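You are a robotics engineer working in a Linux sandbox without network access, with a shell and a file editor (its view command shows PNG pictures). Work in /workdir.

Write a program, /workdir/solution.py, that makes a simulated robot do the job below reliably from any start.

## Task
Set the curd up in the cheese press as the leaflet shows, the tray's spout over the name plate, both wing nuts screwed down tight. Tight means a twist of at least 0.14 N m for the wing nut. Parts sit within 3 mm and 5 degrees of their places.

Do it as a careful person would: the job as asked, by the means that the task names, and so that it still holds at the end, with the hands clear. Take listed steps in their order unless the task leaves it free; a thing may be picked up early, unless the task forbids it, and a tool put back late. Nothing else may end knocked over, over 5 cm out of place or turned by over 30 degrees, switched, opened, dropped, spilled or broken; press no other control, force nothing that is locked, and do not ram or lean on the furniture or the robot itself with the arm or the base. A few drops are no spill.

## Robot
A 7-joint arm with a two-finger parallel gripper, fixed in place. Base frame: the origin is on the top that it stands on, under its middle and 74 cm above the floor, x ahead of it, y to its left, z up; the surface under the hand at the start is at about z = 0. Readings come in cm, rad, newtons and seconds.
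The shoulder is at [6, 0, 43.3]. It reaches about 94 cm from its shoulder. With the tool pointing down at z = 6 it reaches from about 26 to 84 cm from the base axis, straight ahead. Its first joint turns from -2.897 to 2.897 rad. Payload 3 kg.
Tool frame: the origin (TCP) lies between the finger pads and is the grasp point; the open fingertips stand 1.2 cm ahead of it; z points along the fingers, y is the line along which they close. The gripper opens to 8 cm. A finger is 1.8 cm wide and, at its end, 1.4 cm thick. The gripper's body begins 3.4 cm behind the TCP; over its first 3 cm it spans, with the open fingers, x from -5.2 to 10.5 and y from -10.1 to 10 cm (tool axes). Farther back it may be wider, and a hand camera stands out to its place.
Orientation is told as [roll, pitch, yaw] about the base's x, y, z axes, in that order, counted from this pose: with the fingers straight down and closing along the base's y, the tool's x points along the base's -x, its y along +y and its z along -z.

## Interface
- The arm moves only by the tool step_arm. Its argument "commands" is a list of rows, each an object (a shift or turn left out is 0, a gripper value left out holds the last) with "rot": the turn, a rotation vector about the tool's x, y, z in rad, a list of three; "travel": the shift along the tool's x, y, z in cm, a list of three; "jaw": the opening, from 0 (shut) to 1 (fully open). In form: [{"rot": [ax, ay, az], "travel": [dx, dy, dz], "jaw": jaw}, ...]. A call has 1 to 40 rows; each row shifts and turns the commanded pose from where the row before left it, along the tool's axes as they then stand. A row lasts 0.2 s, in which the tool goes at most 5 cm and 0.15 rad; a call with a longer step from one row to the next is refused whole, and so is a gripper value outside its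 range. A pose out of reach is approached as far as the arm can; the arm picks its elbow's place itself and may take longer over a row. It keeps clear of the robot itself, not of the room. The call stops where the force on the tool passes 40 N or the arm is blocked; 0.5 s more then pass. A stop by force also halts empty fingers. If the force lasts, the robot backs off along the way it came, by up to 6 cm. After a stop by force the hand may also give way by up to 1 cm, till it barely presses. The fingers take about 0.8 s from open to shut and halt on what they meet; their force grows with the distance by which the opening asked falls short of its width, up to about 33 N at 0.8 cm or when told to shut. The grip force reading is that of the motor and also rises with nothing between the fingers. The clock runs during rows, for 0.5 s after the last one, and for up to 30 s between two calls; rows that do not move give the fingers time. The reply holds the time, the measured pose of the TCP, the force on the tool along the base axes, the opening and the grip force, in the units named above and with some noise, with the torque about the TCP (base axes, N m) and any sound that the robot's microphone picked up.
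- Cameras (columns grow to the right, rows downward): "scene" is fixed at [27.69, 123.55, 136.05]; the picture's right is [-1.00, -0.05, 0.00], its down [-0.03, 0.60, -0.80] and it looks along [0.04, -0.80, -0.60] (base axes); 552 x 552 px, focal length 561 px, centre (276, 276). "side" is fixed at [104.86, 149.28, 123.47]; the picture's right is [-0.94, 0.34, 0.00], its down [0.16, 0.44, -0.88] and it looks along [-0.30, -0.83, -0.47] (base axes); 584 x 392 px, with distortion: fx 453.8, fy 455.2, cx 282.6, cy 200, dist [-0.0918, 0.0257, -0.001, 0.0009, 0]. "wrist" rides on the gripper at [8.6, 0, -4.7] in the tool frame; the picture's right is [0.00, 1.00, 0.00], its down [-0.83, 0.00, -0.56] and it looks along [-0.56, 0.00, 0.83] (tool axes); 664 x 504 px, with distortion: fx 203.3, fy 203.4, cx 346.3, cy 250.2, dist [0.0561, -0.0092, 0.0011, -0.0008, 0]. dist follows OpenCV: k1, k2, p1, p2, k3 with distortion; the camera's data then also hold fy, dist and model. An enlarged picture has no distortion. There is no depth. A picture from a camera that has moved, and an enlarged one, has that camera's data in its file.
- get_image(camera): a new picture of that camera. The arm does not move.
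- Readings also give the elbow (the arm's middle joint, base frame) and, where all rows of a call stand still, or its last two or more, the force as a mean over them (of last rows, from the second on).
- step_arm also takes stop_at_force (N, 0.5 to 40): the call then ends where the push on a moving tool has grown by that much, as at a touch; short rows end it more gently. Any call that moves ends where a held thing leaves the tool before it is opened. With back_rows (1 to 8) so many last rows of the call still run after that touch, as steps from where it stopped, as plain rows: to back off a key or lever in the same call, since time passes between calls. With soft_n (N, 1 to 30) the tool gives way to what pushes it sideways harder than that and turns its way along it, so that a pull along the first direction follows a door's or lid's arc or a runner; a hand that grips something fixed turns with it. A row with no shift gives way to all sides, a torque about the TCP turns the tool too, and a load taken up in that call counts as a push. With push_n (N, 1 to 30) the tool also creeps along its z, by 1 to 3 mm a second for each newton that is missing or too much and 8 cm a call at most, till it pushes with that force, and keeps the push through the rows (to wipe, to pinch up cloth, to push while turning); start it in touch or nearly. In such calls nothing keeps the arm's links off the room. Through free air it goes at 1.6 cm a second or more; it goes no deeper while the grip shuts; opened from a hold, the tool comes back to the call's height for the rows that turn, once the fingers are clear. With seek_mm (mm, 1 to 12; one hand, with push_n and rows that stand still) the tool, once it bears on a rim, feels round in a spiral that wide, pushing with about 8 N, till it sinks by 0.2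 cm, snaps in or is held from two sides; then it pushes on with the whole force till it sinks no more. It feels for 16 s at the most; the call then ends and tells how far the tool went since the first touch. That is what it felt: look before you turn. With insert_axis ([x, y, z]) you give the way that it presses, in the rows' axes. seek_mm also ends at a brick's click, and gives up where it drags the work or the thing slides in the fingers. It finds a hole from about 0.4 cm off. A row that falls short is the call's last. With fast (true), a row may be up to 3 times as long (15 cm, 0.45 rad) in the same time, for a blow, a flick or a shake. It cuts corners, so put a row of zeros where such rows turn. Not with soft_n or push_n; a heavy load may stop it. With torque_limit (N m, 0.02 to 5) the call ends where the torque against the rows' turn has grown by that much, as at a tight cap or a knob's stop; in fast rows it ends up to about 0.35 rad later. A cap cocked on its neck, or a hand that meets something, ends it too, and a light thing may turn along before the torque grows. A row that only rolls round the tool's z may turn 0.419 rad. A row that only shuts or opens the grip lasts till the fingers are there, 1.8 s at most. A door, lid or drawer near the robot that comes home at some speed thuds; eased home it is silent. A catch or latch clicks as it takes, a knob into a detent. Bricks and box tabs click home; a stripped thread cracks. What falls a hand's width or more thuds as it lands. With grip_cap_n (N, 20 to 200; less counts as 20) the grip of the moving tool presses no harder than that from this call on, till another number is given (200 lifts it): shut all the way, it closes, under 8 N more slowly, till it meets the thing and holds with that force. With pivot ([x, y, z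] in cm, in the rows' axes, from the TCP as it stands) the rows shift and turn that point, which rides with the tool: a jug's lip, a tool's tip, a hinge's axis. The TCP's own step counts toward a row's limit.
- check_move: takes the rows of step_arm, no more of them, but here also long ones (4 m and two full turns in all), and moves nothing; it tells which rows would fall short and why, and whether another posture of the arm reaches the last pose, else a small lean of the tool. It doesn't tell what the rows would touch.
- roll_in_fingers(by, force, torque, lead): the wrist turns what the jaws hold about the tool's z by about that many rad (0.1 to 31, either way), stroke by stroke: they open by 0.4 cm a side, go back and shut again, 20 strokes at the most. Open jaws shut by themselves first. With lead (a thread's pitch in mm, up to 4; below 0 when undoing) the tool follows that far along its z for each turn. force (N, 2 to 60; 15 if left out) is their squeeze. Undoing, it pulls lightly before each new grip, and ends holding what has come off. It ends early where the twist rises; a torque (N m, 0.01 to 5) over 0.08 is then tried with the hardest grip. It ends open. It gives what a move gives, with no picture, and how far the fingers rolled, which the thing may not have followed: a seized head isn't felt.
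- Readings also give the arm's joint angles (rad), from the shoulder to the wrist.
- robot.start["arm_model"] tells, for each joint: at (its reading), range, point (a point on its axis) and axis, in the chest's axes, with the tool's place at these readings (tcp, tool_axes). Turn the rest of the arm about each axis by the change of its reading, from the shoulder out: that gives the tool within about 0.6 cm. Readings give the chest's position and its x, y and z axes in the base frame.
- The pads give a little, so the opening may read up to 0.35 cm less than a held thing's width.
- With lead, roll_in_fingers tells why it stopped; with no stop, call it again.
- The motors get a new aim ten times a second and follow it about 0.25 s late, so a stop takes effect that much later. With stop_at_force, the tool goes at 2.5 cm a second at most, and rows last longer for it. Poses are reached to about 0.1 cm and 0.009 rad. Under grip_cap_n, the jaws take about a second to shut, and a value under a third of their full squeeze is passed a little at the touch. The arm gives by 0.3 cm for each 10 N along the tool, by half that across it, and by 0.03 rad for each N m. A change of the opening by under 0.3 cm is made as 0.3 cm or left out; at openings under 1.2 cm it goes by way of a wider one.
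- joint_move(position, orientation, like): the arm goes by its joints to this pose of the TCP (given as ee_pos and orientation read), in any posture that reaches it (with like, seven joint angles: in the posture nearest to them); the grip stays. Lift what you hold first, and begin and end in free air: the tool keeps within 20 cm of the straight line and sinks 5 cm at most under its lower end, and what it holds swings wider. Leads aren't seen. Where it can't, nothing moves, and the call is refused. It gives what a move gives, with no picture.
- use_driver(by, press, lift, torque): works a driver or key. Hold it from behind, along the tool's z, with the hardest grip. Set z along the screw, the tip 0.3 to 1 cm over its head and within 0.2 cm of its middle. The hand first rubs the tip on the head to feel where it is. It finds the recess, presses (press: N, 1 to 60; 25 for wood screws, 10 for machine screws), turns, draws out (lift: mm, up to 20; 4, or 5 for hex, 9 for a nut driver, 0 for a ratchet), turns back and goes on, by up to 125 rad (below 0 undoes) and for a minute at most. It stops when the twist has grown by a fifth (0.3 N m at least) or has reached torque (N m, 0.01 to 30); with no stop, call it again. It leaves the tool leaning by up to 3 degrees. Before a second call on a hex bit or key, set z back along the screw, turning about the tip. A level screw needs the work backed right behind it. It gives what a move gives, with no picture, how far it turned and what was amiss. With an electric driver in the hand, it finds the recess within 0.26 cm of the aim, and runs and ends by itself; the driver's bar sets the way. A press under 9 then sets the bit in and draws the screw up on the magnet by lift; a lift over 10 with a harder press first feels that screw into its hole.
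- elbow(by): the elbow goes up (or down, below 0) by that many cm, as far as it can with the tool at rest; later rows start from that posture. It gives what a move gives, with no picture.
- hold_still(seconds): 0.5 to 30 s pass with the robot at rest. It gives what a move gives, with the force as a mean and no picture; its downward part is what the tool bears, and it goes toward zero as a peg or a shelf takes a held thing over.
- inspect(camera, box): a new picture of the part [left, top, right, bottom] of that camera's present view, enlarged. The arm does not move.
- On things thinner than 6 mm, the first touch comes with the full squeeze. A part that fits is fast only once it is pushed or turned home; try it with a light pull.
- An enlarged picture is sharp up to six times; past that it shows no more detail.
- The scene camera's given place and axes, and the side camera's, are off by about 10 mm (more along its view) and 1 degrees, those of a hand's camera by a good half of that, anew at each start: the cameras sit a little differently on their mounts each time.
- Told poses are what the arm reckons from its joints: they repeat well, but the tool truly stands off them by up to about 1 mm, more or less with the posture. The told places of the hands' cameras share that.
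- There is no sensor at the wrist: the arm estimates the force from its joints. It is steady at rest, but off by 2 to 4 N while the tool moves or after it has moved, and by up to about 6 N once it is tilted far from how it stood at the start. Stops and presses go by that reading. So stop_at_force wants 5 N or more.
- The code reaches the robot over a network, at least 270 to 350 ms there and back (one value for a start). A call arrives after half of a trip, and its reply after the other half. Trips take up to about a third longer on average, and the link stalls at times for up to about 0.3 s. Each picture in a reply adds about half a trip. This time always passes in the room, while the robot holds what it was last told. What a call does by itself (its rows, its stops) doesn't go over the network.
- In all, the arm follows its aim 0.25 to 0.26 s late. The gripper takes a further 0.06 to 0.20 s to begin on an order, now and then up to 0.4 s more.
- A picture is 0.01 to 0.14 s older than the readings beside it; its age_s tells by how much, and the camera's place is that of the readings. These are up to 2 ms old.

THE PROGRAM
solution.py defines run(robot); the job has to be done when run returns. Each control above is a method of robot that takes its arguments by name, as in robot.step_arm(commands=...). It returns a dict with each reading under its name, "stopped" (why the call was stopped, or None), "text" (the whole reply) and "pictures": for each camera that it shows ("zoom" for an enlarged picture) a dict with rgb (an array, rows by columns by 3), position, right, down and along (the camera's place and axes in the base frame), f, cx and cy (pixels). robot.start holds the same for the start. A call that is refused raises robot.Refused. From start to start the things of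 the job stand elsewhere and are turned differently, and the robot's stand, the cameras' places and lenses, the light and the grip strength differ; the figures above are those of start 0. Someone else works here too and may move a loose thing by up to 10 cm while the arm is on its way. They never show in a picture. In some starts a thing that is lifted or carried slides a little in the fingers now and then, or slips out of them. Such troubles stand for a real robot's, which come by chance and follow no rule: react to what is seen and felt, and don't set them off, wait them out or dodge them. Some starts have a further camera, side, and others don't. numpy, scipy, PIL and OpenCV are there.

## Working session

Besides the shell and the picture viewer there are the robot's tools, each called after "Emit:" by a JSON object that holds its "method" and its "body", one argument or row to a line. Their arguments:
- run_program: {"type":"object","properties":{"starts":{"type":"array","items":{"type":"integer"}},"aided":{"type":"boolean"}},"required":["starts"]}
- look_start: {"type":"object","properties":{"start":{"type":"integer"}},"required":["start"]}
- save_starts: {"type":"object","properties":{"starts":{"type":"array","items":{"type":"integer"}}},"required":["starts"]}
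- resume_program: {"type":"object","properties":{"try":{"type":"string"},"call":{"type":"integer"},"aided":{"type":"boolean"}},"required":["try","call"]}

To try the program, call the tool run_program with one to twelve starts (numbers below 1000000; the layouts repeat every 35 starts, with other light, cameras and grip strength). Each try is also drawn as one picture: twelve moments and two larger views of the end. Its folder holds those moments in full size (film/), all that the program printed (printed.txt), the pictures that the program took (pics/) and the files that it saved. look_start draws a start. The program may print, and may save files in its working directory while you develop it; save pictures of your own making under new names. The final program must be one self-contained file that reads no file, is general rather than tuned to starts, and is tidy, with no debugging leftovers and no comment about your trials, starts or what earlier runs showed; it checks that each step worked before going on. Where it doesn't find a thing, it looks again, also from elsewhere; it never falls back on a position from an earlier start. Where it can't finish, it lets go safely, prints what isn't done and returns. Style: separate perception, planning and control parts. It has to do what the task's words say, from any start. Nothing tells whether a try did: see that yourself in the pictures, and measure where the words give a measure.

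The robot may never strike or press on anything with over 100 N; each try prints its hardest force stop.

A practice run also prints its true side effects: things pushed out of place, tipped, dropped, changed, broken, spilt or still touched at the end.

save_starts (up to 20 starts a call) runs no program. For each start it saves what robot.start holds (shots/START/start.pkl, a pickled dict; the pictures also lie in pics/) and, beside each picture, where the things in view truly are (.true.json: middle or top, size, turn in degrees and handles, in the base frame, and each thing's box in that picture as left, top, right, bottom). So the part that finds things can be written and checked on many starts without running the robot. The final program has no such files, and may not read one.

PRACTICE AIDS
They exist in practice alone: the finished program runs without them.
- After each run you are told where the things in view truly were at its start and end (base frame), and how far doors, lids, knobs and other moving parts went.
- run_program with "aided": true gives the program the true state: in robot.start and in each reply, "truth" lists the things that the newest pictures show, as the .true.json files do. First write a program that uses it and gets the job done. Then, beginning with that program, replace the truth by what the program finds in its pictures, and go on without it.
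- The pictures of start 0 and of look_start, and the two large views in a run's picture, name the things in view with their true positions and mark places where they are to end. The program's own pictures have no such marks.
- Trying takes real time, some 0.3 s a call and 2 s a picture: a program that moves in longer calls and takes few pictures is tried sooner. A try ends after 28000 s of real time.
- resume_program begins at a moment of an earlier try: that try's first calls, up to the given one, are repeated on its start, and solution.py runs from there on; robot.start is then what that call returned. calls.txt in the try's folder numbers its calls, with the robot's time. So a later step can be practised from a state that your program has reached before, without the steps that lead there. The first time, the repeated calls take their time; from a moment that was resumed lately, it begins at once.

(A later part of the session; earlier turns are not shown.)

```bash
cd /workdir; cat src/d_search.py
```

```text
# ======================================================================================
# Perception: finding things
# ======================================================================================

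SLIDE, DIRECTIONS = 12, 8
SURE = 0.4


def grain(shape):
    """The step, in cm, by which a shape's outline is slid over a picture."""
    return float(np.clip(0.07 * shape.reach, 0.12, 0.5))


def edge_maps(patch):
    """How clearly each cell of a patch shows an edge across each of several directions."""
    gx, gy = (cv2.Sobel(patch, -1, 1 - k, k) / 4 for k in (0, 1))
    xx, xy, yy = ((a * b).sum(-1) for a, b in ((gx, gx), (gx, gy), (gy, gy)))
    a = (np.arange(DIRECTIONS, dtype=np.float32) * np.pi / DIRECTIONS)[:, None, None]
    across = np.sqrt(np.abs(xx * np.cos(a) ** 2 + xy * np.sin(2 * a) + yy * np.sin(a) ** 2))
    pure = np.maximum(across - 1.3 * np.roll(across, DIRECTIONS // 2, axis=0), 0)
    return np.array([cv2.GaussianBlur(p / (p + 0.08), (0, 0), 0.6) for p in pure])


def slide_outline(view, shape, rotations, middle, colours=None):
    """Slides a shape in each rotation over the picture round middle.

    Gives each rotation's best score, and the pixel at which the shape's middle then lies.
    """
    step = grain(shape) * view.pixels_per_cm(middle)
    half = int(2 * shape.reach / grain(shape)) + SLIDE
    size, centre = 2 * half + 1, view.project(middle)
    grid = centre + step * (np.dstack(np.meshgrid(np.arange(size), np.arange(size))) - half)
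    body = Body(shape, Pose(middle - shape.middle))
    maps = edge_maps(view.strips(body, grid, 0.55 * step)) * view.inside(grid)
    slides = np.array(list(itertools.product(range(-SLIDE, SLIDE + 1), repeat=2)))

    def cells(points):
        pixels = view.project((points - shape.middle) @ rotations.transpose(0, 2, 1) + middle)
        index = np.clip(np.round((pixels - centre) / step), SLIDE - half, half - SLIDE) + half
        return pixels, (index @ (1, size)).astype(np.int32)

    every = max(1, (len(shape.points) + len(shape.walls)) // 130)
    points, tangents, seen = shape.edges((view.eye.p - middle) @ rotations + shape.middle, every)
    pixels, index = cells(points)
    ahead = cells(points + 0.01 * tangents)[0] - pixels
    direction = np.round(np.arctan2(ahead[..., 0], -ahead[..., 1]) / np.pi * DIRECTIONS)
    index += (direction % DIRECTIONS).astype(np.int32) * size ** 2
    shifts = (slides @ (1, size)).astype(np.int32)
    scores = np.array([maps.take(i[s, None] + shifts).mean(0) for i, s in zip(index, seen)])
    if colours:
        patch = view.tint(colours, grid)
        scores *= [0.3 + patch.take(i[:, None] + shifts).mean(0) for i in cells(shape.filling)[1]]
    return scores.max(1), centre + step * slides[scores.argmax(1)]


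def peaks(image, radius, least):
    """The pixels (column, row) that top an image within radius, highest first."""
    size = 2 * int(radius) + 1
    tops = (image > least) & (image >= cv2.dilate(image, np.ones((size, size))))
    rows, columns = np.nonzero(tops)
    return np.c_[columns, rows][np.argsort(-image[rows, columns])]


def best(finds):
    """The first in rank of some (score, body) pairs."""
    return max(finds, key=lambda find: find[0], default=(0.0, None))


def refit(body, views, spans, leeway, screens=(), least_shown=0.7):
    """The best of several fits, one from each span, as (support, body)."""
    bodies = [fit(body, views, narrowing(span), leeway, screens) for span in spans]
    return best((support(b, views, screens, least_shown), b) for b in bodies)


def camera_mount(views):
    """(support, pose): where the camera truly sits on the hand, from each open finger."""
    H, b = np.eye(3) * 1e-3, np.zeros(3)
    for side, view in zip(SIDES, views):
        view.screens = []
        finger = open_fingers_shape([side])
        middle = view.tool(finger.middle)
        ray = view.ray(slide_outline(view, finger, view.tool.R[None], middle)[1][0])
        across = np.eye(3) - np.outer(ray, ray)
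        H, b = H + across, b + across @ (view.eye.p - middle)
    fingers = Body(open_fingers_shape(SIDES), views[0].tool.shifted(np.linalg.solve(H, b)))
    fingers = fit(fingers, views, [0.2, 0.12, 0.07, 0.04, 0.025, 0.02], slack(1, 1, 1, 1))
    return support(fingers, views), fingers.pose.inv() @ views[0].eye


def press_candidates(view):
    """Places where something green and large enough for the bed may lie on the table."""
    logs = view.logs(1.5)
    green = np.minimum(logs[..., 1] - logs[..., 0], logs[..., 1] - logs[..., 2] + 0.05) > 0.1
    grid = np.dstack(np.meshgrid(*[np.arange(-110.0, 111)] * 2, [BED_TOP]))
    top = sample(green.astype(np.float32), view.project(grid))
    top *= view.shows(grid.reshape(-1, 3)).reshape(top.shape)
    score = cv2.GaussianBlur(top, (0, 0), 4.5) - cv2.GaussianBlur(top, (0, 0), 13)
    places = [grid[row, column] for column, row in peaks(score, 8, 0.2)]
    return [p for p in places if np.linalg.norm(p[:2]) < 90]


def press_near(view, place, screens=()):
    """(support, body) for the press near a place, whichever way round it stands."""
    middle, rotations = np.r_[place[:2], PRESS.middle[2]], yaws(45, np.pi)
    scores, pixels = slide_outline(view, PRESS, rotations, middle)
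    starts = [Pose(view.on_level(pixels[k], middle[2]) - PRESS.middle, rotations[k])
              for k in np.argsort(-scores)[:2]]
    return best(refit(Body(PRESS, pose), [view], (1.2, 0.7), slack(2, 0.05, 0.1, 5), screens)
                for pose in starts)


def name_plate_sides(press, view):
    """How yellow the strip is along each long side of the bed, the -y side first."""
    strip = np.mgrid[-2.5:2.6:0.25, 6.4:7.0:0.05, 1.8:3.4:0.2].reshape(3, -1).T
    shares = []
    for side in SIDES:
        points = press.pose(strip * (1, side, 1))
        shares.append(view.tint(YELLOW, view.project(points)[None]).mean()
                      * view.shows(points, [press]).mean())
    return np.array(shares)


def find_leaflets(board, overview, views):
    """The leaflet that stands by the board, in a list that is empty if none is seen."""
    u, v = np.mgrid[-19:20:5.4, 0.06:1:0.17].reshape(2, -1)
    face = np.c_[u, 9.6 * v, 26.5 * v]
    beside = np.vstack([face[:6] - 4 * X, face[-6:] + 4 * X, face[::6] * X - 2 * Y])
    feet = board.pose(np.mgrid[-50:51:2.0, -40:41:2.0, 0:1].reshape(3, -1).T)
    feet = feet[board.distance(feet + 0.5 * Z) > 0]
    paper = cv2.GaussianBlur(overview.tint(PAPER, overview.grid(1)), (0, 0), 2)
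    guesses = []
    for R in yaws(48):
        inner, outer = (sample(paper, overview.project(feet[:, None] + p @ R.T)).mean(1)
                        for p in (face, beside))
        k = np.argmax(inner - outer)
        guesses.append((inner[k] - outer[k], Pose(feet[k], R)))
    guesses.sort(key=lambda guess: -guess[0])
    score, leaflet = best(refit(Body(LEAFLET, pose), [overview, *views], (3.0,),
                                slack(3, 0.1, 0.3, 8)) for _, pose in guesses[:4])
    return [leaflet] if score > 0.3 else []


def cloth_heights(relief, views, screens):
    """A generous mound wherever the views agree on a broad patch of yellow or green."""
    every = 4
    cells = np.moveaxis(np.indices(np.array(relief.heights.shape) // every), 0, -1) * every
    places = relief.places(cells + every / 2, 1.5)
    seen, coloured = np.zeros((2, *places.shape[:2]))
    for view in views:
        shown = view.shows(places.reshape(-1, 3), screens).reshape(seen.shape)
        seen += shown
        coloured += shown * (view.tint(YELLOW + GREEN, view.project(places)) > 0.15)
    patch = (coloured > 0.7 * seen).astype(np.uint8)
    for operation, size in ((cv2.MORPH_CLOSE, 3), (cv2.MORPH_OPEN, 17), (cv2.MORPH_DILATE, 3)):
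        disc = cv2.getStructuringElement(cv2.MORPH_ELLIPSE, (size, size))
        patch = cv2.morphologyEx(patch, operation, disc)
    inward = cv2.distanceTransform(patch, cv2.DIST_L2, 3) * every * relief.CELL
    return cv2.resize(np.minimum(2.0 * inward, 11), relief.heights.shape[::-1])


def circle_votes(view, kind, pixels, cell):
    """How clearly the circles of a kind show round each of a grid of pixels."""
    step = np.linalg.norm(np.median(np.diff(pixels, axis=0), axis=(0, 1)))
    maps = edge_maps(view.strips(Part(kind, Pose()), pixels, 0.5 * step))
    votes = 1.0
    for radius in kind.circles:
        ring = 0.0
        for k in range(2 * DIRECTIONS):
            a = k * np.pi / DIRECTIONS
            shift = np.round(radius / cell * np.array([np.sin(a), np.cos(a)])).astype(int)
            ring += np.roll(maps[k % DIRECTIONS], -shift, (0, 1)) / (2 * DIRECTIONS)
        votes = votes * ring
    return votes ** (1 / len(kind.circles))


def sightings(kind, view, scene):
    """(strength, place) for the spots in a view that look most like a part of this kind."""
    size = min(kind.shape.reach, 1.5 if kind is CROSSBAR_KIND else 3.0)
    cell = max(0.13, max(kind.circles) / 16 if kind.circles else size / 7)
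    rim = view.on_level(np.array([(0, 0), (0, 1), (1, 0), (1, 1)]) * view.size, 2.0)[:, :2]
    low, high = view.eye.p[:2] + np.clip([rim.min(0), rim.max(0)] - view.eye.p[:2], -50, 50)
    pixels = view.project(np.dstack(np.meshgrid(np.arange(low[0], high[0], cell),
                                                np.arange(low[1], high[1], cell), [2.0])))
    tint = view.tint(kind.colours, pixels) * view.inside(pixels)
    inner, outer = (cv2.GaussianBlur(tint, (0, 0), share * size / cell) for share in (0.5, 1.3))
    strength = inner - outer
    if kind.circles:
        strength = circle_votes(view, kind, pixels, cell) * np.minimum(3 * inner, 1)
    found = []
    for column, row in peaks(strength.astype(np.float32), size / cell, 0.04)[:25]:
        pixel = pixels[row, column]
        place = scene.ground.landing(view.eye.p, view.ray(pixel), min(kind.shape.middle[2], 1.0))
        if scene.may_hold_part(place) and view.shows(place[None], scene.fixtures)[0]:
            level = scene.ground.under(place) + kind.shape.middle[2]
            found.append((strength[row, column], view.on_level(pixel, level)))
    return found[:4]


def likeness(part, views, screens, least_shown=0.7, give=0.0):
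    """How well the views bear out both the edges and the colour of a part."""
    tints = [0.0]
    for view in views:
        points = part.pose(part.shape.filling)
        points = points[view.shows(points, screens)]
        if len(points) > 5:
            tints.append(view.tint(part.kind.colours, view.project(points)[None]).mean())
    rise = abs(part.pose.axis[2]) if part.kind.reversible else part.pose.axis[2]
    return (support(part, views, screens, least_shown, give) * min(1.0, 0.2 + 2.5 * max(tints))
            * (0.75 if rise < np.cos(part.kind.usual_lean * DEG) else 1.0))


def resting(kind, rotation, view, pixel, middle, ground):
    """The part, turned so, that lies on the ground near middle and shows at a pixel."""
    corners = (kind.shape.corners - kind.shape.middle) @ rotation.T
    for _ in range(2):
        level = (ground.under(middle + 0.85 * corners) - corners[:, 2]).max()
        middle = view.on_level(pixel, np.clip(level, middle[2] - 1.5, middle[2] + 1.5))
    return Part(kind, Pose(middle - rotation @ kind.shape.middle, rotation))


def laid_flat(part, ground):
    """The part set exactly upright or on its side on level ground, if it nearly lies so."""
    axis = part.pose.axis
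    flat = unit(axis * (1, 1, 0)) if abs(axis[2]) < 0.5 else np.sign(axis[2]) * Z
    if angle(axis, flat) > 16 * DEG:
        return None
    part = part.turned(swing(axis, flat))
    low = part.corners[part.corners[:, 2] < part.corners[:, 2].min() + 0.3]
    levels = ground.under(low.mean(0) + 0.5 * (low - low.mean(0)))
    sink = part.corners[:, 2].min() - levels.max()
    if abs(sink) > 0.7 or np.mean(levels > levels.max() - 0.2) < 0.45:
        return None
    return part.placed(part.pose.shifted(-sink * Z))


def sharpened(part, views, ground, screens, span):
    """(likeness, part) after a fit; lying flat is taken where it fits about as well."""
    part = fit(part, views, narrowing(span), slack(1, 0.3, 10, 10), screens)
    score, flat = likeness(part, views, screens), laid_flat(part, ground)
    if flat:
        tilt = 0.1 if abs(flat.pose.axis[2]) > 0.5 else 1.0
        flat = fit(flat, views, narrowing(0.6 * span), slack(1, 0.02, tilt, 10), screens)
        flat_score = likeness(flat, views, screens, give=0.15 * (len(views) > 1))
        if flat_score > 0.9 * score:
            return max(score, flat_score), flat
    return score, part


def by_its_spout(tray, views, screens):
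    """(support, tray), turned by quarters till its spout lies where the views show one."""
    turned = [tray.placed(tray.pose @ Pose(R=R)) for R in yaws(4)]
    return best((support(Body(SPOUT, t.pose), views, screens, give=0.12), t) for t in turned)


def locate(kind, place, views, ground, screens, thorough=False):
    """(likeness, part) for the part of this kind that fits best near a place."""
    def margin(view):
        return min(*view.project(place), *view.size - view.project(place))

    def fits_from(view, middle):
        scores, pixels = slide_outline(view, kind.shape, kind.attitudes, middle, kind.colours)
        level = kind.attitudes[:, 2, 2] > 0.999
        return fits([resting(kind, kind.attitudes[k], view, pixels[k], middle, ground)
                     for k in {*np.argsort(-scores)[:3], np.argmax(scores * level)}])

    def fits(starts):
        return [sharpened(part, views, ground, screens, 2 * grain(kind.shape)) for part in starts]

    views = sorted((v for v in views if v.shows(place[None], screens)[0]), key=margin)[:-3:-1]
    found = fits_from(views[0], place) if views else []
    score, part = best(found)
    if score < 0.5 * SURE:
        return score, part
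    if thorough or score < 1.4 * SURE:
        found += fits_from(views[-1], part.middle)
        part = best(found)[1]
    if kind is TRAY_KIND:
        return best(fits([by_its_spout(part, views, screens)[1]]))
    if thorough:
        found += fits(part.turned(turn(R[0] * 10 * DEG)) for R in yaws(4))
    return best(found)


def find_parts(kind, count, views, scene, taken):
    """Up to count parts of a kind, the likeliest first, away from the bodies taken."""
    def apart(place, bodies):
        return all(body.distance(place) > 0.3 and np.linalg.norm(body.middle - place) > 1.5
                   for body in bodies)

    spots = sorted((spot for view in views for spot in sightings(kind, view, scene)),
                   key=lambda spot: -spot[0])
    found, tried = [], []
    for _, place in spots:
        sure = [part for score, part in found if score > 1.3 * SURE]
        if len(sure) >= count or len(tried) > count + 7:
            break
        if apart(place, taken + sure) and all(np.linalg.norm((place - p)[:2]) > 5 * grain(kind.shape)
                                              for p in tried):
            tried.append(place)
            score, part = locate(kind, place, views, scene.ground, scene.screens)
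            if score > 0.6 * SURE and scene.may_hold_part(part.middle):
                piled = any(np.linalg.norm((part.middle - body.middle)[:2]) < 0.5 * body.shape.reach
                            for body in taken if body.shape is not CROSSBAR)
                found.append((score * scene.trust_in(part) * (0.5 if piled else 1), part))
    parts = []
    for _, part in sorted(found, key=lambda find: -find[0]):
        if apart(part.middle, taken + parts):
            parts.append(part)
    return parts[:count]


def in_hand(expected, view):
    """(support, part) for a held part, which may have slid or swung between the pads."""
    axes = view.tool.R
    leeway = slack_along(axes, (0.15, 0.04, 0.1), (1.5, 4, 1.5))
    score, part = refit(expected, [view], (0.35, 0.15), leeway, least_shown=0.3)
    if score > 0.6:
        return score, part
    slid = [expected.placed(expected.pose.shifted(-drop * Z)).turned(turn(axes[:, 1] * a * DEG))
            for drop in (0, 0.4, 0.8, 1.3) for a in (0, -12, 12, -28, 28)]
    other_score, other = best(refit(start, [view], (0.4,), leeway, least_shown=0.3)
                              for start in slid)
    return (other_score, other) if other_score > 1.15 * score else (score, part)


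class Scene:
    """What is known to stand where. Seated parts are kept in the press's axes."""

    def __init__(self, press):
        self.press, self.board = press, Body(BOARD, press.pose)
        self.stand, self.leaflets = Body(ROBOT_STAND, Pose()), []
        self.cloth = Relief(press.pose)
        self.loose, self.seated, self.false_leads = [], {}, []
        self.update()

    def update(self):
        """Builds the reliefs anew: of what parts may lie on, and of that with the leaflet."""
        self.ground = Relief(self.board.pose).with_bodies([self.board, self.press, *self.stack])
        self.standing = self.ground.with_bodies(self.leaflets)

    @property
    def stack(self):
        return [Part(step.kind, self.press.pose @ pose) for step, pose in self.seated.items()]

    @property
    def fixtures(self):
        return [self.stand, *self.leaflets]

    @property
    def screens(self):
        return [self.press, *self.fixtures, *self.stack]

    def others(self, part):
        """The loose parts but for the one that lies where this part does."""
        return [p for p in self.loose
                if p.kind is not part.kind or np.linalg.norm(p.middle - part.middle) > 1.5]

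    def everything(self):
        return self.standing.with_bodies([self.stand, *self.loose], self.cloth.heights)

    def may_hold_part(self, place):
        return bool((np.abs(self.board.pose.local(place)[:2]) < (56, 42)).all() and place[2] < 20
                    and self.standing.under(place) < self.ground.under(place) + 2
                    and self.cloth.under(place) < 5)

    def trust_in(self, part):
        """Halved for each time that a closer look found no such part there."""
        return 0.5 ** sum(lead.kind is part.kind and np.linalg.norm(lead.middle - part.middle) < 2
                          for lead in self.false_leads)

    def note_surroundings(self, overview, views):
        if views:
            self.board = refit(self.board, views, (1.0, 0.3), slack(0.5, 0.02, 0.05, 1))[1]
        self.leaflets = find_leaflets(self.board, overview, views) or self.leaflets
        self.cloth = Relief(self.board.pose)
        self.cloth.heights[:] = cloth_heights(self.cloth, [overview, *views], self.screens)
        self.update()

    def note_loose_parts(self, views):
        wanted = collections.Counter(s.kind for s in LEAFLET_STEPS if s not in self.seated)
        self.loose = []
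        for kind, count in wanted.items():
            self.loose += find_parts(kind, count, views, self, self.loose + self.stack)
```

```bash
cd /workdir; cat src/f_plan.py
```

```text
# ======================================================================================
# Planning: where to look from, how to take a part and where to put it
# ======================================================================================

HAND_POINTS = surface_points(hand_solids(), 1.1)
FINGER_POINTS = surface_points(finger_solids(0.0)[3:], 0.45)
EASY = 6.0


def finger_points(opening):
    right = FINGER_POINTS + Y * opening / 2
    return np.vstack([right, right * (1, -1, 1)])


def carried(poses, points):
    """The points, given in the tool's axes, at each of the tool's poses."""
    places, frames = np.array([p.p for p in poses]), np.array([p.R for p in poses])
    return points @ frames.transpose(0, 2, 1) + places[:, None]


def crowding(room):
    """The cost of having only so many cm of room."""
    return np.where(room > 0.1, 0.3 / np.clip(room, 0.1, 1.5) - 0.2, np.inf)


def alike(part):
    """Poses at which the part would look the same; round parts are taken by steps."""
    pose = part.pose
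    if not part.kind.turns and abs(pose.axis[2]) < 0.9999:
        level = unit(np.cross(Z, pose.axis))
        pose = Pose(pose.p, np.array([np.cross(level, pose.axis), level, pose.axis]).T)
    ends = [pose] + [pose @ Pose(2 * part.shape.middle, turn(Y * np.pi))] * part.kind.reversible
    return [end @ Pose(R=R) for end in ends for R in yaws(part.kind.turns or 24)]


def pinches(part):
    """Grips that suit a part just as it lies, for when none of its own can be had."""
    points = part.pose(surface_points(part.shape.solids, 0.07 * part.shape.reach)) - part.middle
    found = []
    for heading, tilt, roll in itertools.product(range(0, 360, 15), (-25, 0, 25, 45), (-15, 0, 15)):
        R = tool_axes(heading * DEG, tilt * DEG) @ turn(X * roll * DEG)
        local = points @ R
        for x, depth in itertools.product((-0.7, 0, 0.7), (0.4, 0.8, 1.2, 1.6)):
            q = local + (x, 0, depth)
            inset = np.minimum(0.85 - np.abs(q[:, 0]), np.minimum(q[:, 2] + 0.45, 1.15 - q[:, 2]))
            touched, firm = q[inset > 0], q[inset > 0.2]
            if len(firm) < 8:
                continue
            ends = [firm[s * firm[:, 1] > (s * firm[:, 1]).max() - 0.1].mean(0) for s in SIDES]
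            width, skew = np.ptp(touched[:, 1]), angle(ends[1] - ends[0], Y)
            edgy = width - np.ptp(firm[:, 1])
            centre = (touched[:, 1].max() + touched[:, 1].min()) / 2
            passing = np.abs(q[np.abs(q[:, 0]) < 1.1, 1] - centre).max() - width / 2
            if 0.3 < width < 7.4 and skew < 0.4 and edgy < 0.3 and passing < 0.45:
                tool = Pose(part.middle - R @ (x, -centre, depth), R)
                found.append(Grip(part.pose.inv() @ tool, width,
                                  3 * skew + 3 * edgy + abs(x) + depth, False))
    return found


def seat_of(step, press):
    return press.pose @ Pose([step.side * POST_X, 0, step.kind.seat])


@dataclasses.dataclass
class Choice:
    """A pose for the tool with its cost, and the pose that the part then has."""
    cost: float = np.inf
    tool: Pose = None
    part: Pose = None
    grip: Grip = None


@dataclasses.dataclass
class Transfer:
    """A way to take a part and put it down: on its seat, or on the board to be taken anew."""
    cost: float = np.inf
    pick: Choice = None
    put: Choice = None
    to_seat: bool = False


def cheapest(choices, further_cost, limit=np.inf):
    """The choice that costs least once further_cost is added, if any costs under limit."""
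    choices, found = sorted(choices, key=lambda choice: choice.cost), Choice()
    for k in range(0, len(choices), 48):
        batch = [c for c in choices[k:k + 48] if c.cost < min(limit, found.cost - 0.15)]
        if not batch:
            break
        for choice, extra in zip(batch, further_cost([c.tool for c in batch])):
            if choice.cost + extra < min(limit, found.cost):
                found = dataclasses.replace(choice, cost=choice.cost + extra)
    return found


def summed(*costs):
    """A cost of poses that asks each later cost only for the poses still possible."""
    def total(poses):
        sums = np.zeros(len(poses))
        for cost in costs:
            possible = np.flatnonzero(np.isfinite(sums))
            if len(possible):
                sums[possible] += cost([poses[i] for i in possible])
        return sums
    return total


class Planner:
    def __init__(self, kinematics, scene):
        self.kinematics, self.scene = kinematics, scene
        self.unreached = []

    def posture_cost(self, poses):
        joints, cost = self.kinematics.solve(poses)
        balls = self.kinematics.link_balls(joints)
        room = np.min([balls[..., 2] - self.scene.ground.under(balls).clip(0, 5)]
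                      + [body.distance(balls) for body in [self.scene.press, *self.scene.leaflets]],
                      axis=(0, 2))
        for other in self.unreached:
            apart = np.abs([p.twist_from(other) for p in poses]) / (2, 2, 2, 0.2, 0.2, 0.2)
            cost[apart.max(1) < 1] = np.inf
        return cost + crowding(0.5 * (room - LINK_RADIUS - 0.5))

    def way_out(self, tool):
        """Straight up within the fingers' plane; along the fingers where the stand overhangs."""
        column = tool(finger_points(6.0))[:, None] + np.arange(0, 12, 3)[:, None] * Z
        if self.scene.stand.distance(column).min() < 0.7:
            return -tool.axis
        return unit(Z - tool.R[:, 1] * tool.R[2, 1])

    def hand_cost(self, bodies, held=()):
        """The cost of tool poses among some bodies, for fingers that close round what is held."""
        scene = self.scene
        for_fingers = scene.standing.with_bodies(bodies)
        for_hand = for_fingers.with_bodies([scene.stand, *held])

        def cost(opening, width):
            def fingers(poses):
                points = carried(poses, finger_points(opening))
                shut = for_fingers.gaps(carried(poses, finger_points(width)))[0]
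                room = np.minimum(for_fingers.clearance(points), scene.stand.distance(points).min(1))
                return crowding(room * (shut > 0.03)) + in_cloth(points)

            def hand(poses):
                points = carried(poses, HAND_POINTS)
                return crowding(for_hand.clearance(points) - 0.35) + in_cloth(points)

            return summed(fingers, hand, self.posture_cost)

        def in_cloth(points):
            return (scene.cloth.under(points) - points[..., 2]).max(1).clip(0) ** 2

        return cost

    def viewpoint(self, points, distance, now, slant=0.0, earlier=(), towards=None):
        """A tool pose from which the camera sees the points, slant away from straight down.

        Its line of sight differs from the earlier ones, and is near towards if that is given.
        """
        target, choices = points.mean(0), []
        azimuth = self.kinematics.polar(Pose(target))[0]
        for yaw, tilt, aside in itertools.product(range(-90, 181, 30), (-15, 0, 12, 24), (8, 20, 32)):
            R = tool_axes(azimuth + yaw * DEG, tilt * DEG)
            sight = R @ turn(Y * -aside * DEG) @ Z
            cost = (4 * (angle(sight, -Z) - slant) ** 2
                    + sum(4 * max(0, 0.7 - angle(sight, other)) for other in earlier)
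                    + (0 if towards is None else 6 * angle(sight, towards) ** 2)
                    + 0.12 * np.linalg.norm(rotvec(R @ now.R.T)))
            for scale in (1.0, 1.25, 1.6):
                place = target - scale * distance * sight - R @ CAMERA_IN_TOOL.p
                choices.append(Choice(cost + 1.5 * (scale - 1), Pose(place, R)))
        relief = self.scene.everything()
        hand = np.vstack([HAND_POINTS[::2], finger_points(FULL_OPENING)[::2]])
        screens = [body for body in self.scene.screens + self.scene.loose
                   if np.linalg.norm(body.middle - target) > 2]

        def room(poses):
            return np.where(relief.gaps(carried(poses, hand))[-1] > 2.5, 0, np.inf)

        def hidden(poses):
            eyes = np.repeat(carried(poses, CAMERA_IN_TOOL.p[None]), len(points), 1).reshape(-1, 3)
            covered = [body.hides(np.tile(points, (len(poses), 1)), eyes) for body in screens]
            return 4 * np.any(covered, axis=0).reshape(len(poses), -1).mean(1)

        return cheapest(choices, summed(room, hidden, self.posture_cost)).tool

    def route(self, start, end, opening, held=None):
        """The lowest arch from start to end that keeps clear of everything."""
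        points = np.vstack([HAND_POINTS[::2], finger_points(opening)[::3]]
                           + ([held.pose(held.shape.skin)] if held else []))
        relief = self.scene.everything()
        for height in np.arange(min(start.p[2], end.p[2]), 48, 2.5):
            poses = arched(self.kinematics, start, end, height)
            fine = [p for a, b in zip([start] + poses, poses) for p in straight(a, b, 1.5, 0.12)]
            aside = [p for p in fine
                     if all(np.abs(p.twist_from(q)) @ (1, 1, 0, 10, 10, 10) > 0.6
                            for q in (start, end))]
            if all((relief.gaps(carried(aside[k:k + 20], points))[-1] > 1.0).all()
                   for k in range(0, len(aside), 20)):
                break
        return poses

    def insertion(self, step, grip, cost=None, limit=np.inf):
        """The best pose in which to let a part go over its seat."""
        kind, seat = step.kind, seat_of(step, self.scene.press)
        cost = cost or self.hand_cost(self.scene.loose)
        count = kind.turns if kind in (TRAY_KIND, CROSSBAR_KIND) else 24
        choices = [Choice(1.2 * drop, pose @ grip.tool, pose, grip)
                   for drop in {0, kind.drop / 2, kind.drop} for R in yaws(count)
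                   for pose in [seat @ Pose(drop * Z, R)]]
        return cheapest(choices, cost(grip.release, grip.width), limit)

    def free_spots(self, part, relief):
        """Some places on the board with room for the part, the roomiest and handiest first."""
        spots = self.scene.board.pose(np.mgrid[-30:31:2.0, -16:13:2.0, BOARD_TOP:2].reshape(3, -1).T)
        radii = np.arange(0.0, 13, 0.75)
        rise = relief.under(spots[:, None, None] + radii[:, None, None] * yaws(32)[:, 0]) - BOARD_TOP
        flat, free = (np.where(blocked.any(2), radii[:, None].T, 13).min(1)
                      for blocked in (np.abs(rise) > 0.2, rise > 0.2))
        radius = np.linalg.norm(spots[:, :2] - self.kinematics.shoulder[:2], axis=1)
        merit = (free + np.minimum(flat, 5) - 0.25 * np.abs(radius - 47)
                 - 0.04 * np.linalg.norm(spots - part.middle, axis=1))
        long = part.kind is CROSSBAR_KIND
        chosen = []
        for k in np.argsort(-merit):
            if (flat[k] > (2 if long else min(part.shape.reach, 6) + 0.7)
                    and all(np.linalg.norm(spots[k] - other) > 5 for other in chosen)):
                chosen.append(spots[k])
        return chosen[:12 if long else 4]

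    def putting_aside(self, part, bodies):
        """A planner of where to let a part go on the board: upright, or in some attitude."""
        relief = self.scene.standing.with_bodies([self.scene.stand, *bodies])
        spots, cost = self.free_spots(part, relief), self.hand_cost(bodies)
        outline = part.shape.skin[::3] * 1.05

        def attitudes_for(grip):
            closing, most = grip.tool.R[:, 1], part.kind.settles * DEG
            for base in (np.eye(3), swing(closing, unit(closing * (1, 1, 0)))):
                for lean in np.unique(np.linspace(-most, most, 9)):
                    R = turn(base @ closing * lean) @ base
                    if angle(R[:, 2], Z) <= most + 0.01:
                        yield 1.5 * (angle(R[:, 2], Z) / max(most, 0.1)) ** 2, R

        def plan(grip, attitude=None, limit=np.inf):
            choices = []
            for price, R in attitudes_for(grip) if attitude is None else [(0.0, attitude)]:
                if (R @ grip.tool.R)[2, 2] > -0.6 or price > limit:
                    continue
                height = 0.06 - (part.shape.corners @ R[2]).min()
                poses = [Pose(spot + height * Z, yaw) @ Pose(R=R) for spot in spots
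                         for yaw in self.scene.board.pose.R @ yaws(12)]
                levels = relief.under(carried(poses, outline)) if poses else []
                choices += [Choice(price + 0.1 * (k // 12), pose @ grip.tool, pose, grip)
                            for k, (pose, level) in enumerate(zip(poses, levels))
                            if level.max() < BOARD_TOP + 0.2 and level.mean() > 0.9 * BOARD_TOP]
            return cheapest(choices, cost(grip.release, grip.width), limit)

        return plan

    def best_transfer(self, part, grips, poses, putting, limit=np.inf):
        """The transfer with the grip that serves both taking and putting best."""
        options = []
        for grip in grips:
            frames = [(pose, pose.R @ grip.tool.R) for pose in poses]
            choices = [Choice(grip.cost + 0.6 * (1 + R[2, 2]) + 5 * R[2, 1] ** 2,
                              pose @ grip.tool, pose, grip)
                       for pose, R in frames if R[2, 2] < -0.55 and abs(R[2, 1]) < 0.45]
            options += [choices] * bool(choices)
        cost, found = self.hand_cost(self.scene.others(part), [part]), Transfer()
        for choices in sorted(options, key=lambda choices: min(c.cost for c in choices)):
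            grip, room = choices[0].grip, min(limit, found.cost - 0.2)
            pick = cheapest(choices, cost(grip.opening, grip.width), room)
            put = putting(pick, room - pick.cost) if pick.tool else Choice()
            if put.tool:
                found = Transfer(pick.cost + put.cost, pick, put)
        return found

    def direct(self, part, step):
        cost = self.hand_cost(self.scene.others(part))
        found = self.best_transfer(part, [g for g in part.kind.grips if g.final], alike(part),
                                   lambda pick, limit: self.insertion(step, pick.grip, cost, limit))
        return dataclasses.replace(found, to_seat=True)

    def relocation(self, part, limit=np.inf, avoid=()):
        """The transfer that brings a part to a free spot: upright if it can, else as it lies."""
        plan = self.putting_aside(part, self.scene.others(part) + list(avoid))

        def as_it_lies(pick, most):
            return plan(pick.grip, pick.part.R, most)

        found = self.best_transfer(part, part.kind.grips, alike(part),
                                   lambda pick, most: plan(pick.grip, None, most), limit)
        if found.cost > EASY:
            laid = self.best_transfer(part, part.kind.grips, alike(part), as_it_lies,
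                                      min(limit, found.cost) - 3.5)
            found = laid if laid.pick else found
        if not found.pick and limit == np.inf:
            found = self.best_transfer(part, pinches(part), [part.pose], as_it_lies)
        return found

    def transfer(self, part, step):
        """How to take a part: straight to its seat, or first to a spot where it lies better."""
        direct = self.direct(part, step)
        if direct.cost < EASY:
            return direct
        moved = self.relocation(part, direct.cost - 3)
        return moved if moved.pick else direct

    def shut_in_later(self, part, step):
        """The parts still to be seated before this one, if they would bar the way to it."""
        before = [Part(s.kind, seat_of(s, self.scene.press))
                  for s in LEAFLET_STEPS[:LEAFLET_STEPS.index(step)] if s not in self.scene.seated]
        if np.abs(self.scene.press.pose.local(part.middle)[:2] / (22, 17)).max() > 1 or not before:
            return []
        later = Planner(self.kinematics, copy.copy(self.scene))
        gone = {body.kind for body in before} - {part.kind}
        later.scene.loose = [p for p in self.scene.loose if p.kind not in gone]
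        later.scene.standing = self.scene.standing.with_bodies(before)
        taken = later.best_transfer(part, part.kind.grips, alike(part),
                                    lambda pick, most: Choice(0.0, pick.tool), EASY)
        return [] if taken.pick else before
```

```bash
cd /workdir; cat src/g_control.py
```

```text
# ======================================================================================
# Control: moving the arm and taking pictures
# ======================================================================================

CREEP, GENTLE = 0.14, 0.45
MAX_ROWS = 40


class Setback(Exception):
    """Something went otherwise than planned, and the step has to be begun anew."""


class GiveUp(Exception):
    """The job cannot be finished."""


class Arm:
    def __init__(self, robot):
        self.robot = robot
        self.lens = robot.start["pictures"]["wrist"]
        self.mount = CAMERA_IN_TOOL
        self._read(robot.start)

    def _read(self, reply):
        lean = Rotation.from_euler("xyz", reply["orientation"]).as_matrix()
        self.tool = Pose(reply["ee_pos"], lean @ FINGERS_DOWN)
        self.width, self.joints = reply["width"], np.array(reply["joint angles"])
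        self.force, self.torque = np.array(reply["contact_force"]), np.array(reply["ft_torque"])
        return reply.get("stopped")

    def rows(self, poses, step=4.5):
        rows, here = [], self.tool
        for pose in poses:
            for there in straight(here, pose, step, 0.14):
                rows.append({"rot": rotvec(here.R.T @ there.R).tolist(),
                             "travel": here.local(there.p).tolist()})
                here = there
        return rows

    def send(self, rows, **options):
        """Runs the rows; tells why the arm stopped, if it did."""
        for batch in np.array_split(rows, -(-len(rows) // MAX_ROWS)):
            stopped = self._read(self.robot.step_arm(commands=list(batch), **options))
            if stopped:
                return stopped
        return None

    def follow(self, poses, step=4.5, **options):
        return self.send(self.rows(poses, step), **options)

    def miss(self, pose):
        """How far the tool is off a pose, with a turn counted by what it does 8 cm away."""
        twist = pose.twist_from(self.tool)
        return max(np.linalg.norm(twist[:3]), 8 * np.linalg.norm(twist[3:]))

    def settle(self, pose, within=0.045):
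        for _ in range(4):
            if self.miss(pose) < within:
                break
            if self.follow([pose], 2.0):
                raise Setback("the hand met something")

    def feel(self, pose, step, force):
        """Moves straight to a pose; tells whether a touch ended the move."""
        return self.follow([pose], step, stop_at_force=force)

    def roll(self, by, pace, jaws=None, **options):
        """Rolls about the tool's z by so many rad a row, first setting the jaws if told to."""
        count = int(np.ceil(abs(by) / pace))
        first = [] if jaws is None else [{"jaw": jaws / FULL_OPENING}]
        return self.send(first + [{"rot": [0, 0, by / max(count, 1)]}] * count + [{}], **options)

    def reaches(self, poses):
        reply = self.robot.check_move(commands=self.rows(poses, 12.0)[:MAX_ROWS])
        return "fall short" not in reply["text"]

    def joint_move(self, pose, like):
        lean = Rotation.from_matrix(pose.R @ FINGERS_DOWN).as_euler("xyz")
        try:
            self._read(self.robot.joint_move(position=pose.p.tolist(), orientation=lean.tolist(),
                                             like=like.tolist()))
        except self.robot.Refused as refusal:
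            raise Setback("the arm could not change its posture") from refusal

    def set_jaws(self, width):
        self.send([{"jaw": float(np.clip(width / FULL_OPENING, 0, 1))}, {}])

    def view(self, points=None, most=6.0):
        """A picture of the hand's camera, enlarged to the points if there are any."""
        if points is None:
            picture = self.robot.get_image(camera="wrist")["pictures"]["wrist"]
        else:
            whole = View(self.lens, np.zeros(3), self.width)
            whole.eye = self.tool @ self.mount
            pixels = whole.project(points).clip(0, whole.size)
            low, high = pixels.min(0), pixels.max(0)
            size = whole.size / np.clip(min(whole.size / np.maximum(high - low, 1)), 1, most)
            corner = np.clip((low + high - size) / 2, 0, whole.size - size)
            frame = [float(v) for v in (*corner, *(corner + size))]
            picture = self.robot.inspect(camera="wrist", box=frame)["pictures"]["zoom"]
        return View(picture, self.tool.p, self.width, self.mount)


def around(place, radius):
    return place + radius * np.vstack([np.eye(3), -np.eye(3)])


def padded(body, margin):
    """The body's corners, moved out from its middle by a margin."""
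    return body.corners + margin * unit(body.corners - body.middle)


class Rover:
    """Takes the hand about the scene, clear of what is known to stand there, and looks."""

    def __init__(self, robot):
        self.arm, self.kinematics = Arm(robot), Kinematics(robot.start)
        self.scene = self.planner = self.held = None
        self.grey = np.zeros(3)

    def travel(self, target):
        if target is None:
            raise Setback("no free pose was found for the hand")
        arm = self.arm
        for attempt in range(3):
            if arm.follow(self.planner.route(arm.tool, target, arm.width, self.held)):
                raise Setback("the hand was stopped on its way")
            if arm.miss(target) < 0.5:
                return
            if attempt == 1:
                self.renew_posture(target)
        self.planner.unreached.append(target)
        raise Setback("the arm fell short of a pose")

    def renew_posture(self, target):
        """High over everything, brings the joints to a posture that suits the target."""
        polar = self.kinematics.polar(target)
        high = self.kinematics.from_polar(np.r_[polar[0], 46, 44, polar[3], 0, 0])
        self.arm.follow([self.kinematics.within_span(
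            self.arm.tool.shifted(Z * max(0, 44 - self.arm.tool.p[2])), *WRIST_SPAN)])
        if self.arm.tool.p[2] > 35:
            self.arm.joint_move(high, self.kinematics.solve([high])[0][0])

    def look(self, points=None, most=6.0):
        view = self.arm.view(points, most)
        if self.scene:
            screens = self.scene.screens + self.scene.loose
            if self.held:
                screens.append(self.held.placed(view.tool @ self.held.pose))
            view.balance(self.scene.board, screens, self.grey)
            self.grey = view.grey
        return view

    def look_from(self, points, distance, frame=None, **wishes):
        """Goes to a viewpoint for the points and takes a picture of them, or of a frame."""
        self.travel(self.planner.viewpoint(points, distance, self.arm.tool, **wishes))
        return self.look(points if frame is None else frame)

    def overview(self, azimuth):
        radial = turn(Z * azimuth)[:, 0]
        pose = Pose(np.r_[self.kinematics.shoulder[:2], 48] + 43 * radial,
                    tool_axes(azimuth, 15 * DEG))
        if self.scene:
            self.travel(pose)
        else:
            self.arm.follow(arched(self.kinematics, self.arm.tool, pose, 40))
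        return self.look()

    def calibrate(self):
        self.arm.set_jaws(FULL_OPENING)
        views = [self.look(self.arm.tool([(0.3, side * 4.9, 0.1)]), 5.5) for side in SIDES]
        score, mount = camera_mount(views)
        if score > 0.6:
            self.arm.mount = mount
        return score > 0.6

    def find_press(self):
        """Looks round for the press, and sets the scene up by it."""
        ahead, calibrated = self.kinematics.polar(self.arm.tool)[0], False
        for aside in (0, 35, -35, 70, -70, 15):
            overview = self.overview(np.clip(ahead + aside * DEG, -2.2, 2.2))
            calibrated = calibrated or self.calibrate()
            score, press = best(press_near(overview, place) for place in press_candidates(overview))
            if press:
                score, press = press_near(self.look(padded(press, 5)), press.pose.p)
            if score > SURE and calibrated:
                break
        else:
            raise GiveUp("the press was not found")
        if press.pose.local(np.zeros(3))[1] > 0:
            press = press.turned(turn(Z * np.pi))
        overview.eye = overview.tool @ self.arm.mount
        self.set_scene(press, overview)
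        self.check_name_plate(overview)
        return overview

    def set_scene(self, press, overview):
        self.scene = Scene(press)
        self.planner = Planner(self.kinematics, self.scene)
        overview.balance(self.scene.board, self.scene.screens, self.grey)
        self.grey = overview.grey
        self.scene.note_surroundings(overview, [])

    def check_name_plate(self, overview):
        """Makes sure of the side on which the name plate is, and turns the scene if need be."""
        press, yellow = self.scene.press, np.zeros(2)
        for side, slant in itertools.product(SIDES, (0.5,)):
            sight = unit(press.pose.R @ (0, -side * np.tan(slant), -1))
            view = self.look_from(press.pose([(x, 0, z) for x in (-12, 12) for z in (2, 18)]), 30,
                                  padded(press, 3), slant=slant, towards=sight)
            score, press = refit(press, [view], (0.6, 0.25), slack(1, 0.05, 0.1, 3))
            yellow = np.maximum(yellow, name_plate_sides(press, view))
            if abs(yellow[0] - yellow[1]) > 0.08:
                break
        if yellow[1] > yellow[0]:
            self.set_scene(press.turned(turn(Z * np.pi)), overview)
        else:
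            self.scene.press = press

    def measure_press(self):
        """Fixes the press's pose from two sides; seeks it afresh if it has been moved."""
        scene, views, sights = self.scene, [], []
        points = scene.press.pose([(x, y, 5) for x in (-8, 8) for y in (-6, 6)])
        for _ in range(2):
            views.append(self.look_from(points, 27, padded(scene.press, 2.5), slant=0.35,
                                        earlier=sights))
            sights.append(unit(points.mean(0) - views[-1].eye.p))
        leeway = slack(1, 0.05, 0.1, 3)
        score, press = refit(scene.press, views, (0.8, 0.4, 0.15), leeway, scene.stack, 0.4)
        if score < 0.35:
            view = self.look_from(points, 40, padded(scene.press, 12))
            score, press = best(press_near(view, place) for place in press_candidates(view))
            if score < 0.3:
                raise Setback("the press is not where it was")
            if press.pose.R[:, 0] @ scene.press.pose.R[:, 0] < 0:
                press = press.turned(turn(Z * np.pi))
        scene.press = press
        scene.update()

    def survey(self, overview=None, spread=1.0, slant=0.0):
        """Pictures the board and the table round it tile by tile, and notes what lies there."""
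        scene, views = self.scene, []
        for x, y in ((-26, -14), (-26, 10), (0, 10), (26, 10), (26, -14), (0, -14)):
            centre = np.array([x * spread, y * spread, 1])
            inner, frame = (scene.board.pose([centre + (a * wide, b * 0.88 * wide, 0)
                                              for a in SIDES for b in SIDES])
                            for wide in (8, 17 * spread))
            try:
                views.append(self.look_from(inner, 38, frame, slant=slant))
            except Setback as setback:
                print("A tile was left out:", setback)
        if overview:
            scene.note_surroundings(overview, views)
        scene.note_loose_parts(views)

    def examine(self, rough):
        """A close look from two sides at a part noted earlier: (the part, the views)."""
        scene, kind = self.scene, rough.kind
        screens = scene.screens + scene.others(rough)
        part, views, sights = rough, [], []
        for _ in range(3):
            views.append(self.look_from(
                around(part.middle + 0.3 * Z, min(0.5 * kind.shape.reach, 0.6 * kind.shape.middle[2])),
                15 + 1.3 * kind.shape.reach, padded(part, 2.0), slant=0.45, earlier=sights))
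            sights.append(unit(part.middle - views[-1].eye.p))
            score, found = locate(kind, part.middle, views[-2:], scene.ground, screens, len(views) > 1)
            if score < 0.5 * SURE:
                break
            part = found
            if len(views) > 1 and all(likeness(part, [view], screens, give=0.15) > 0.9 * SURE
                                      for view in views[-2:]):
                scene.loose = scene.others(rough) + [part]
                return part, views[-2:]
        scene.false_leads.append(rough)
        scene.loose = scene.others(rough)
        raise Setback(f"the {kind.name} is not where it was noted")
```

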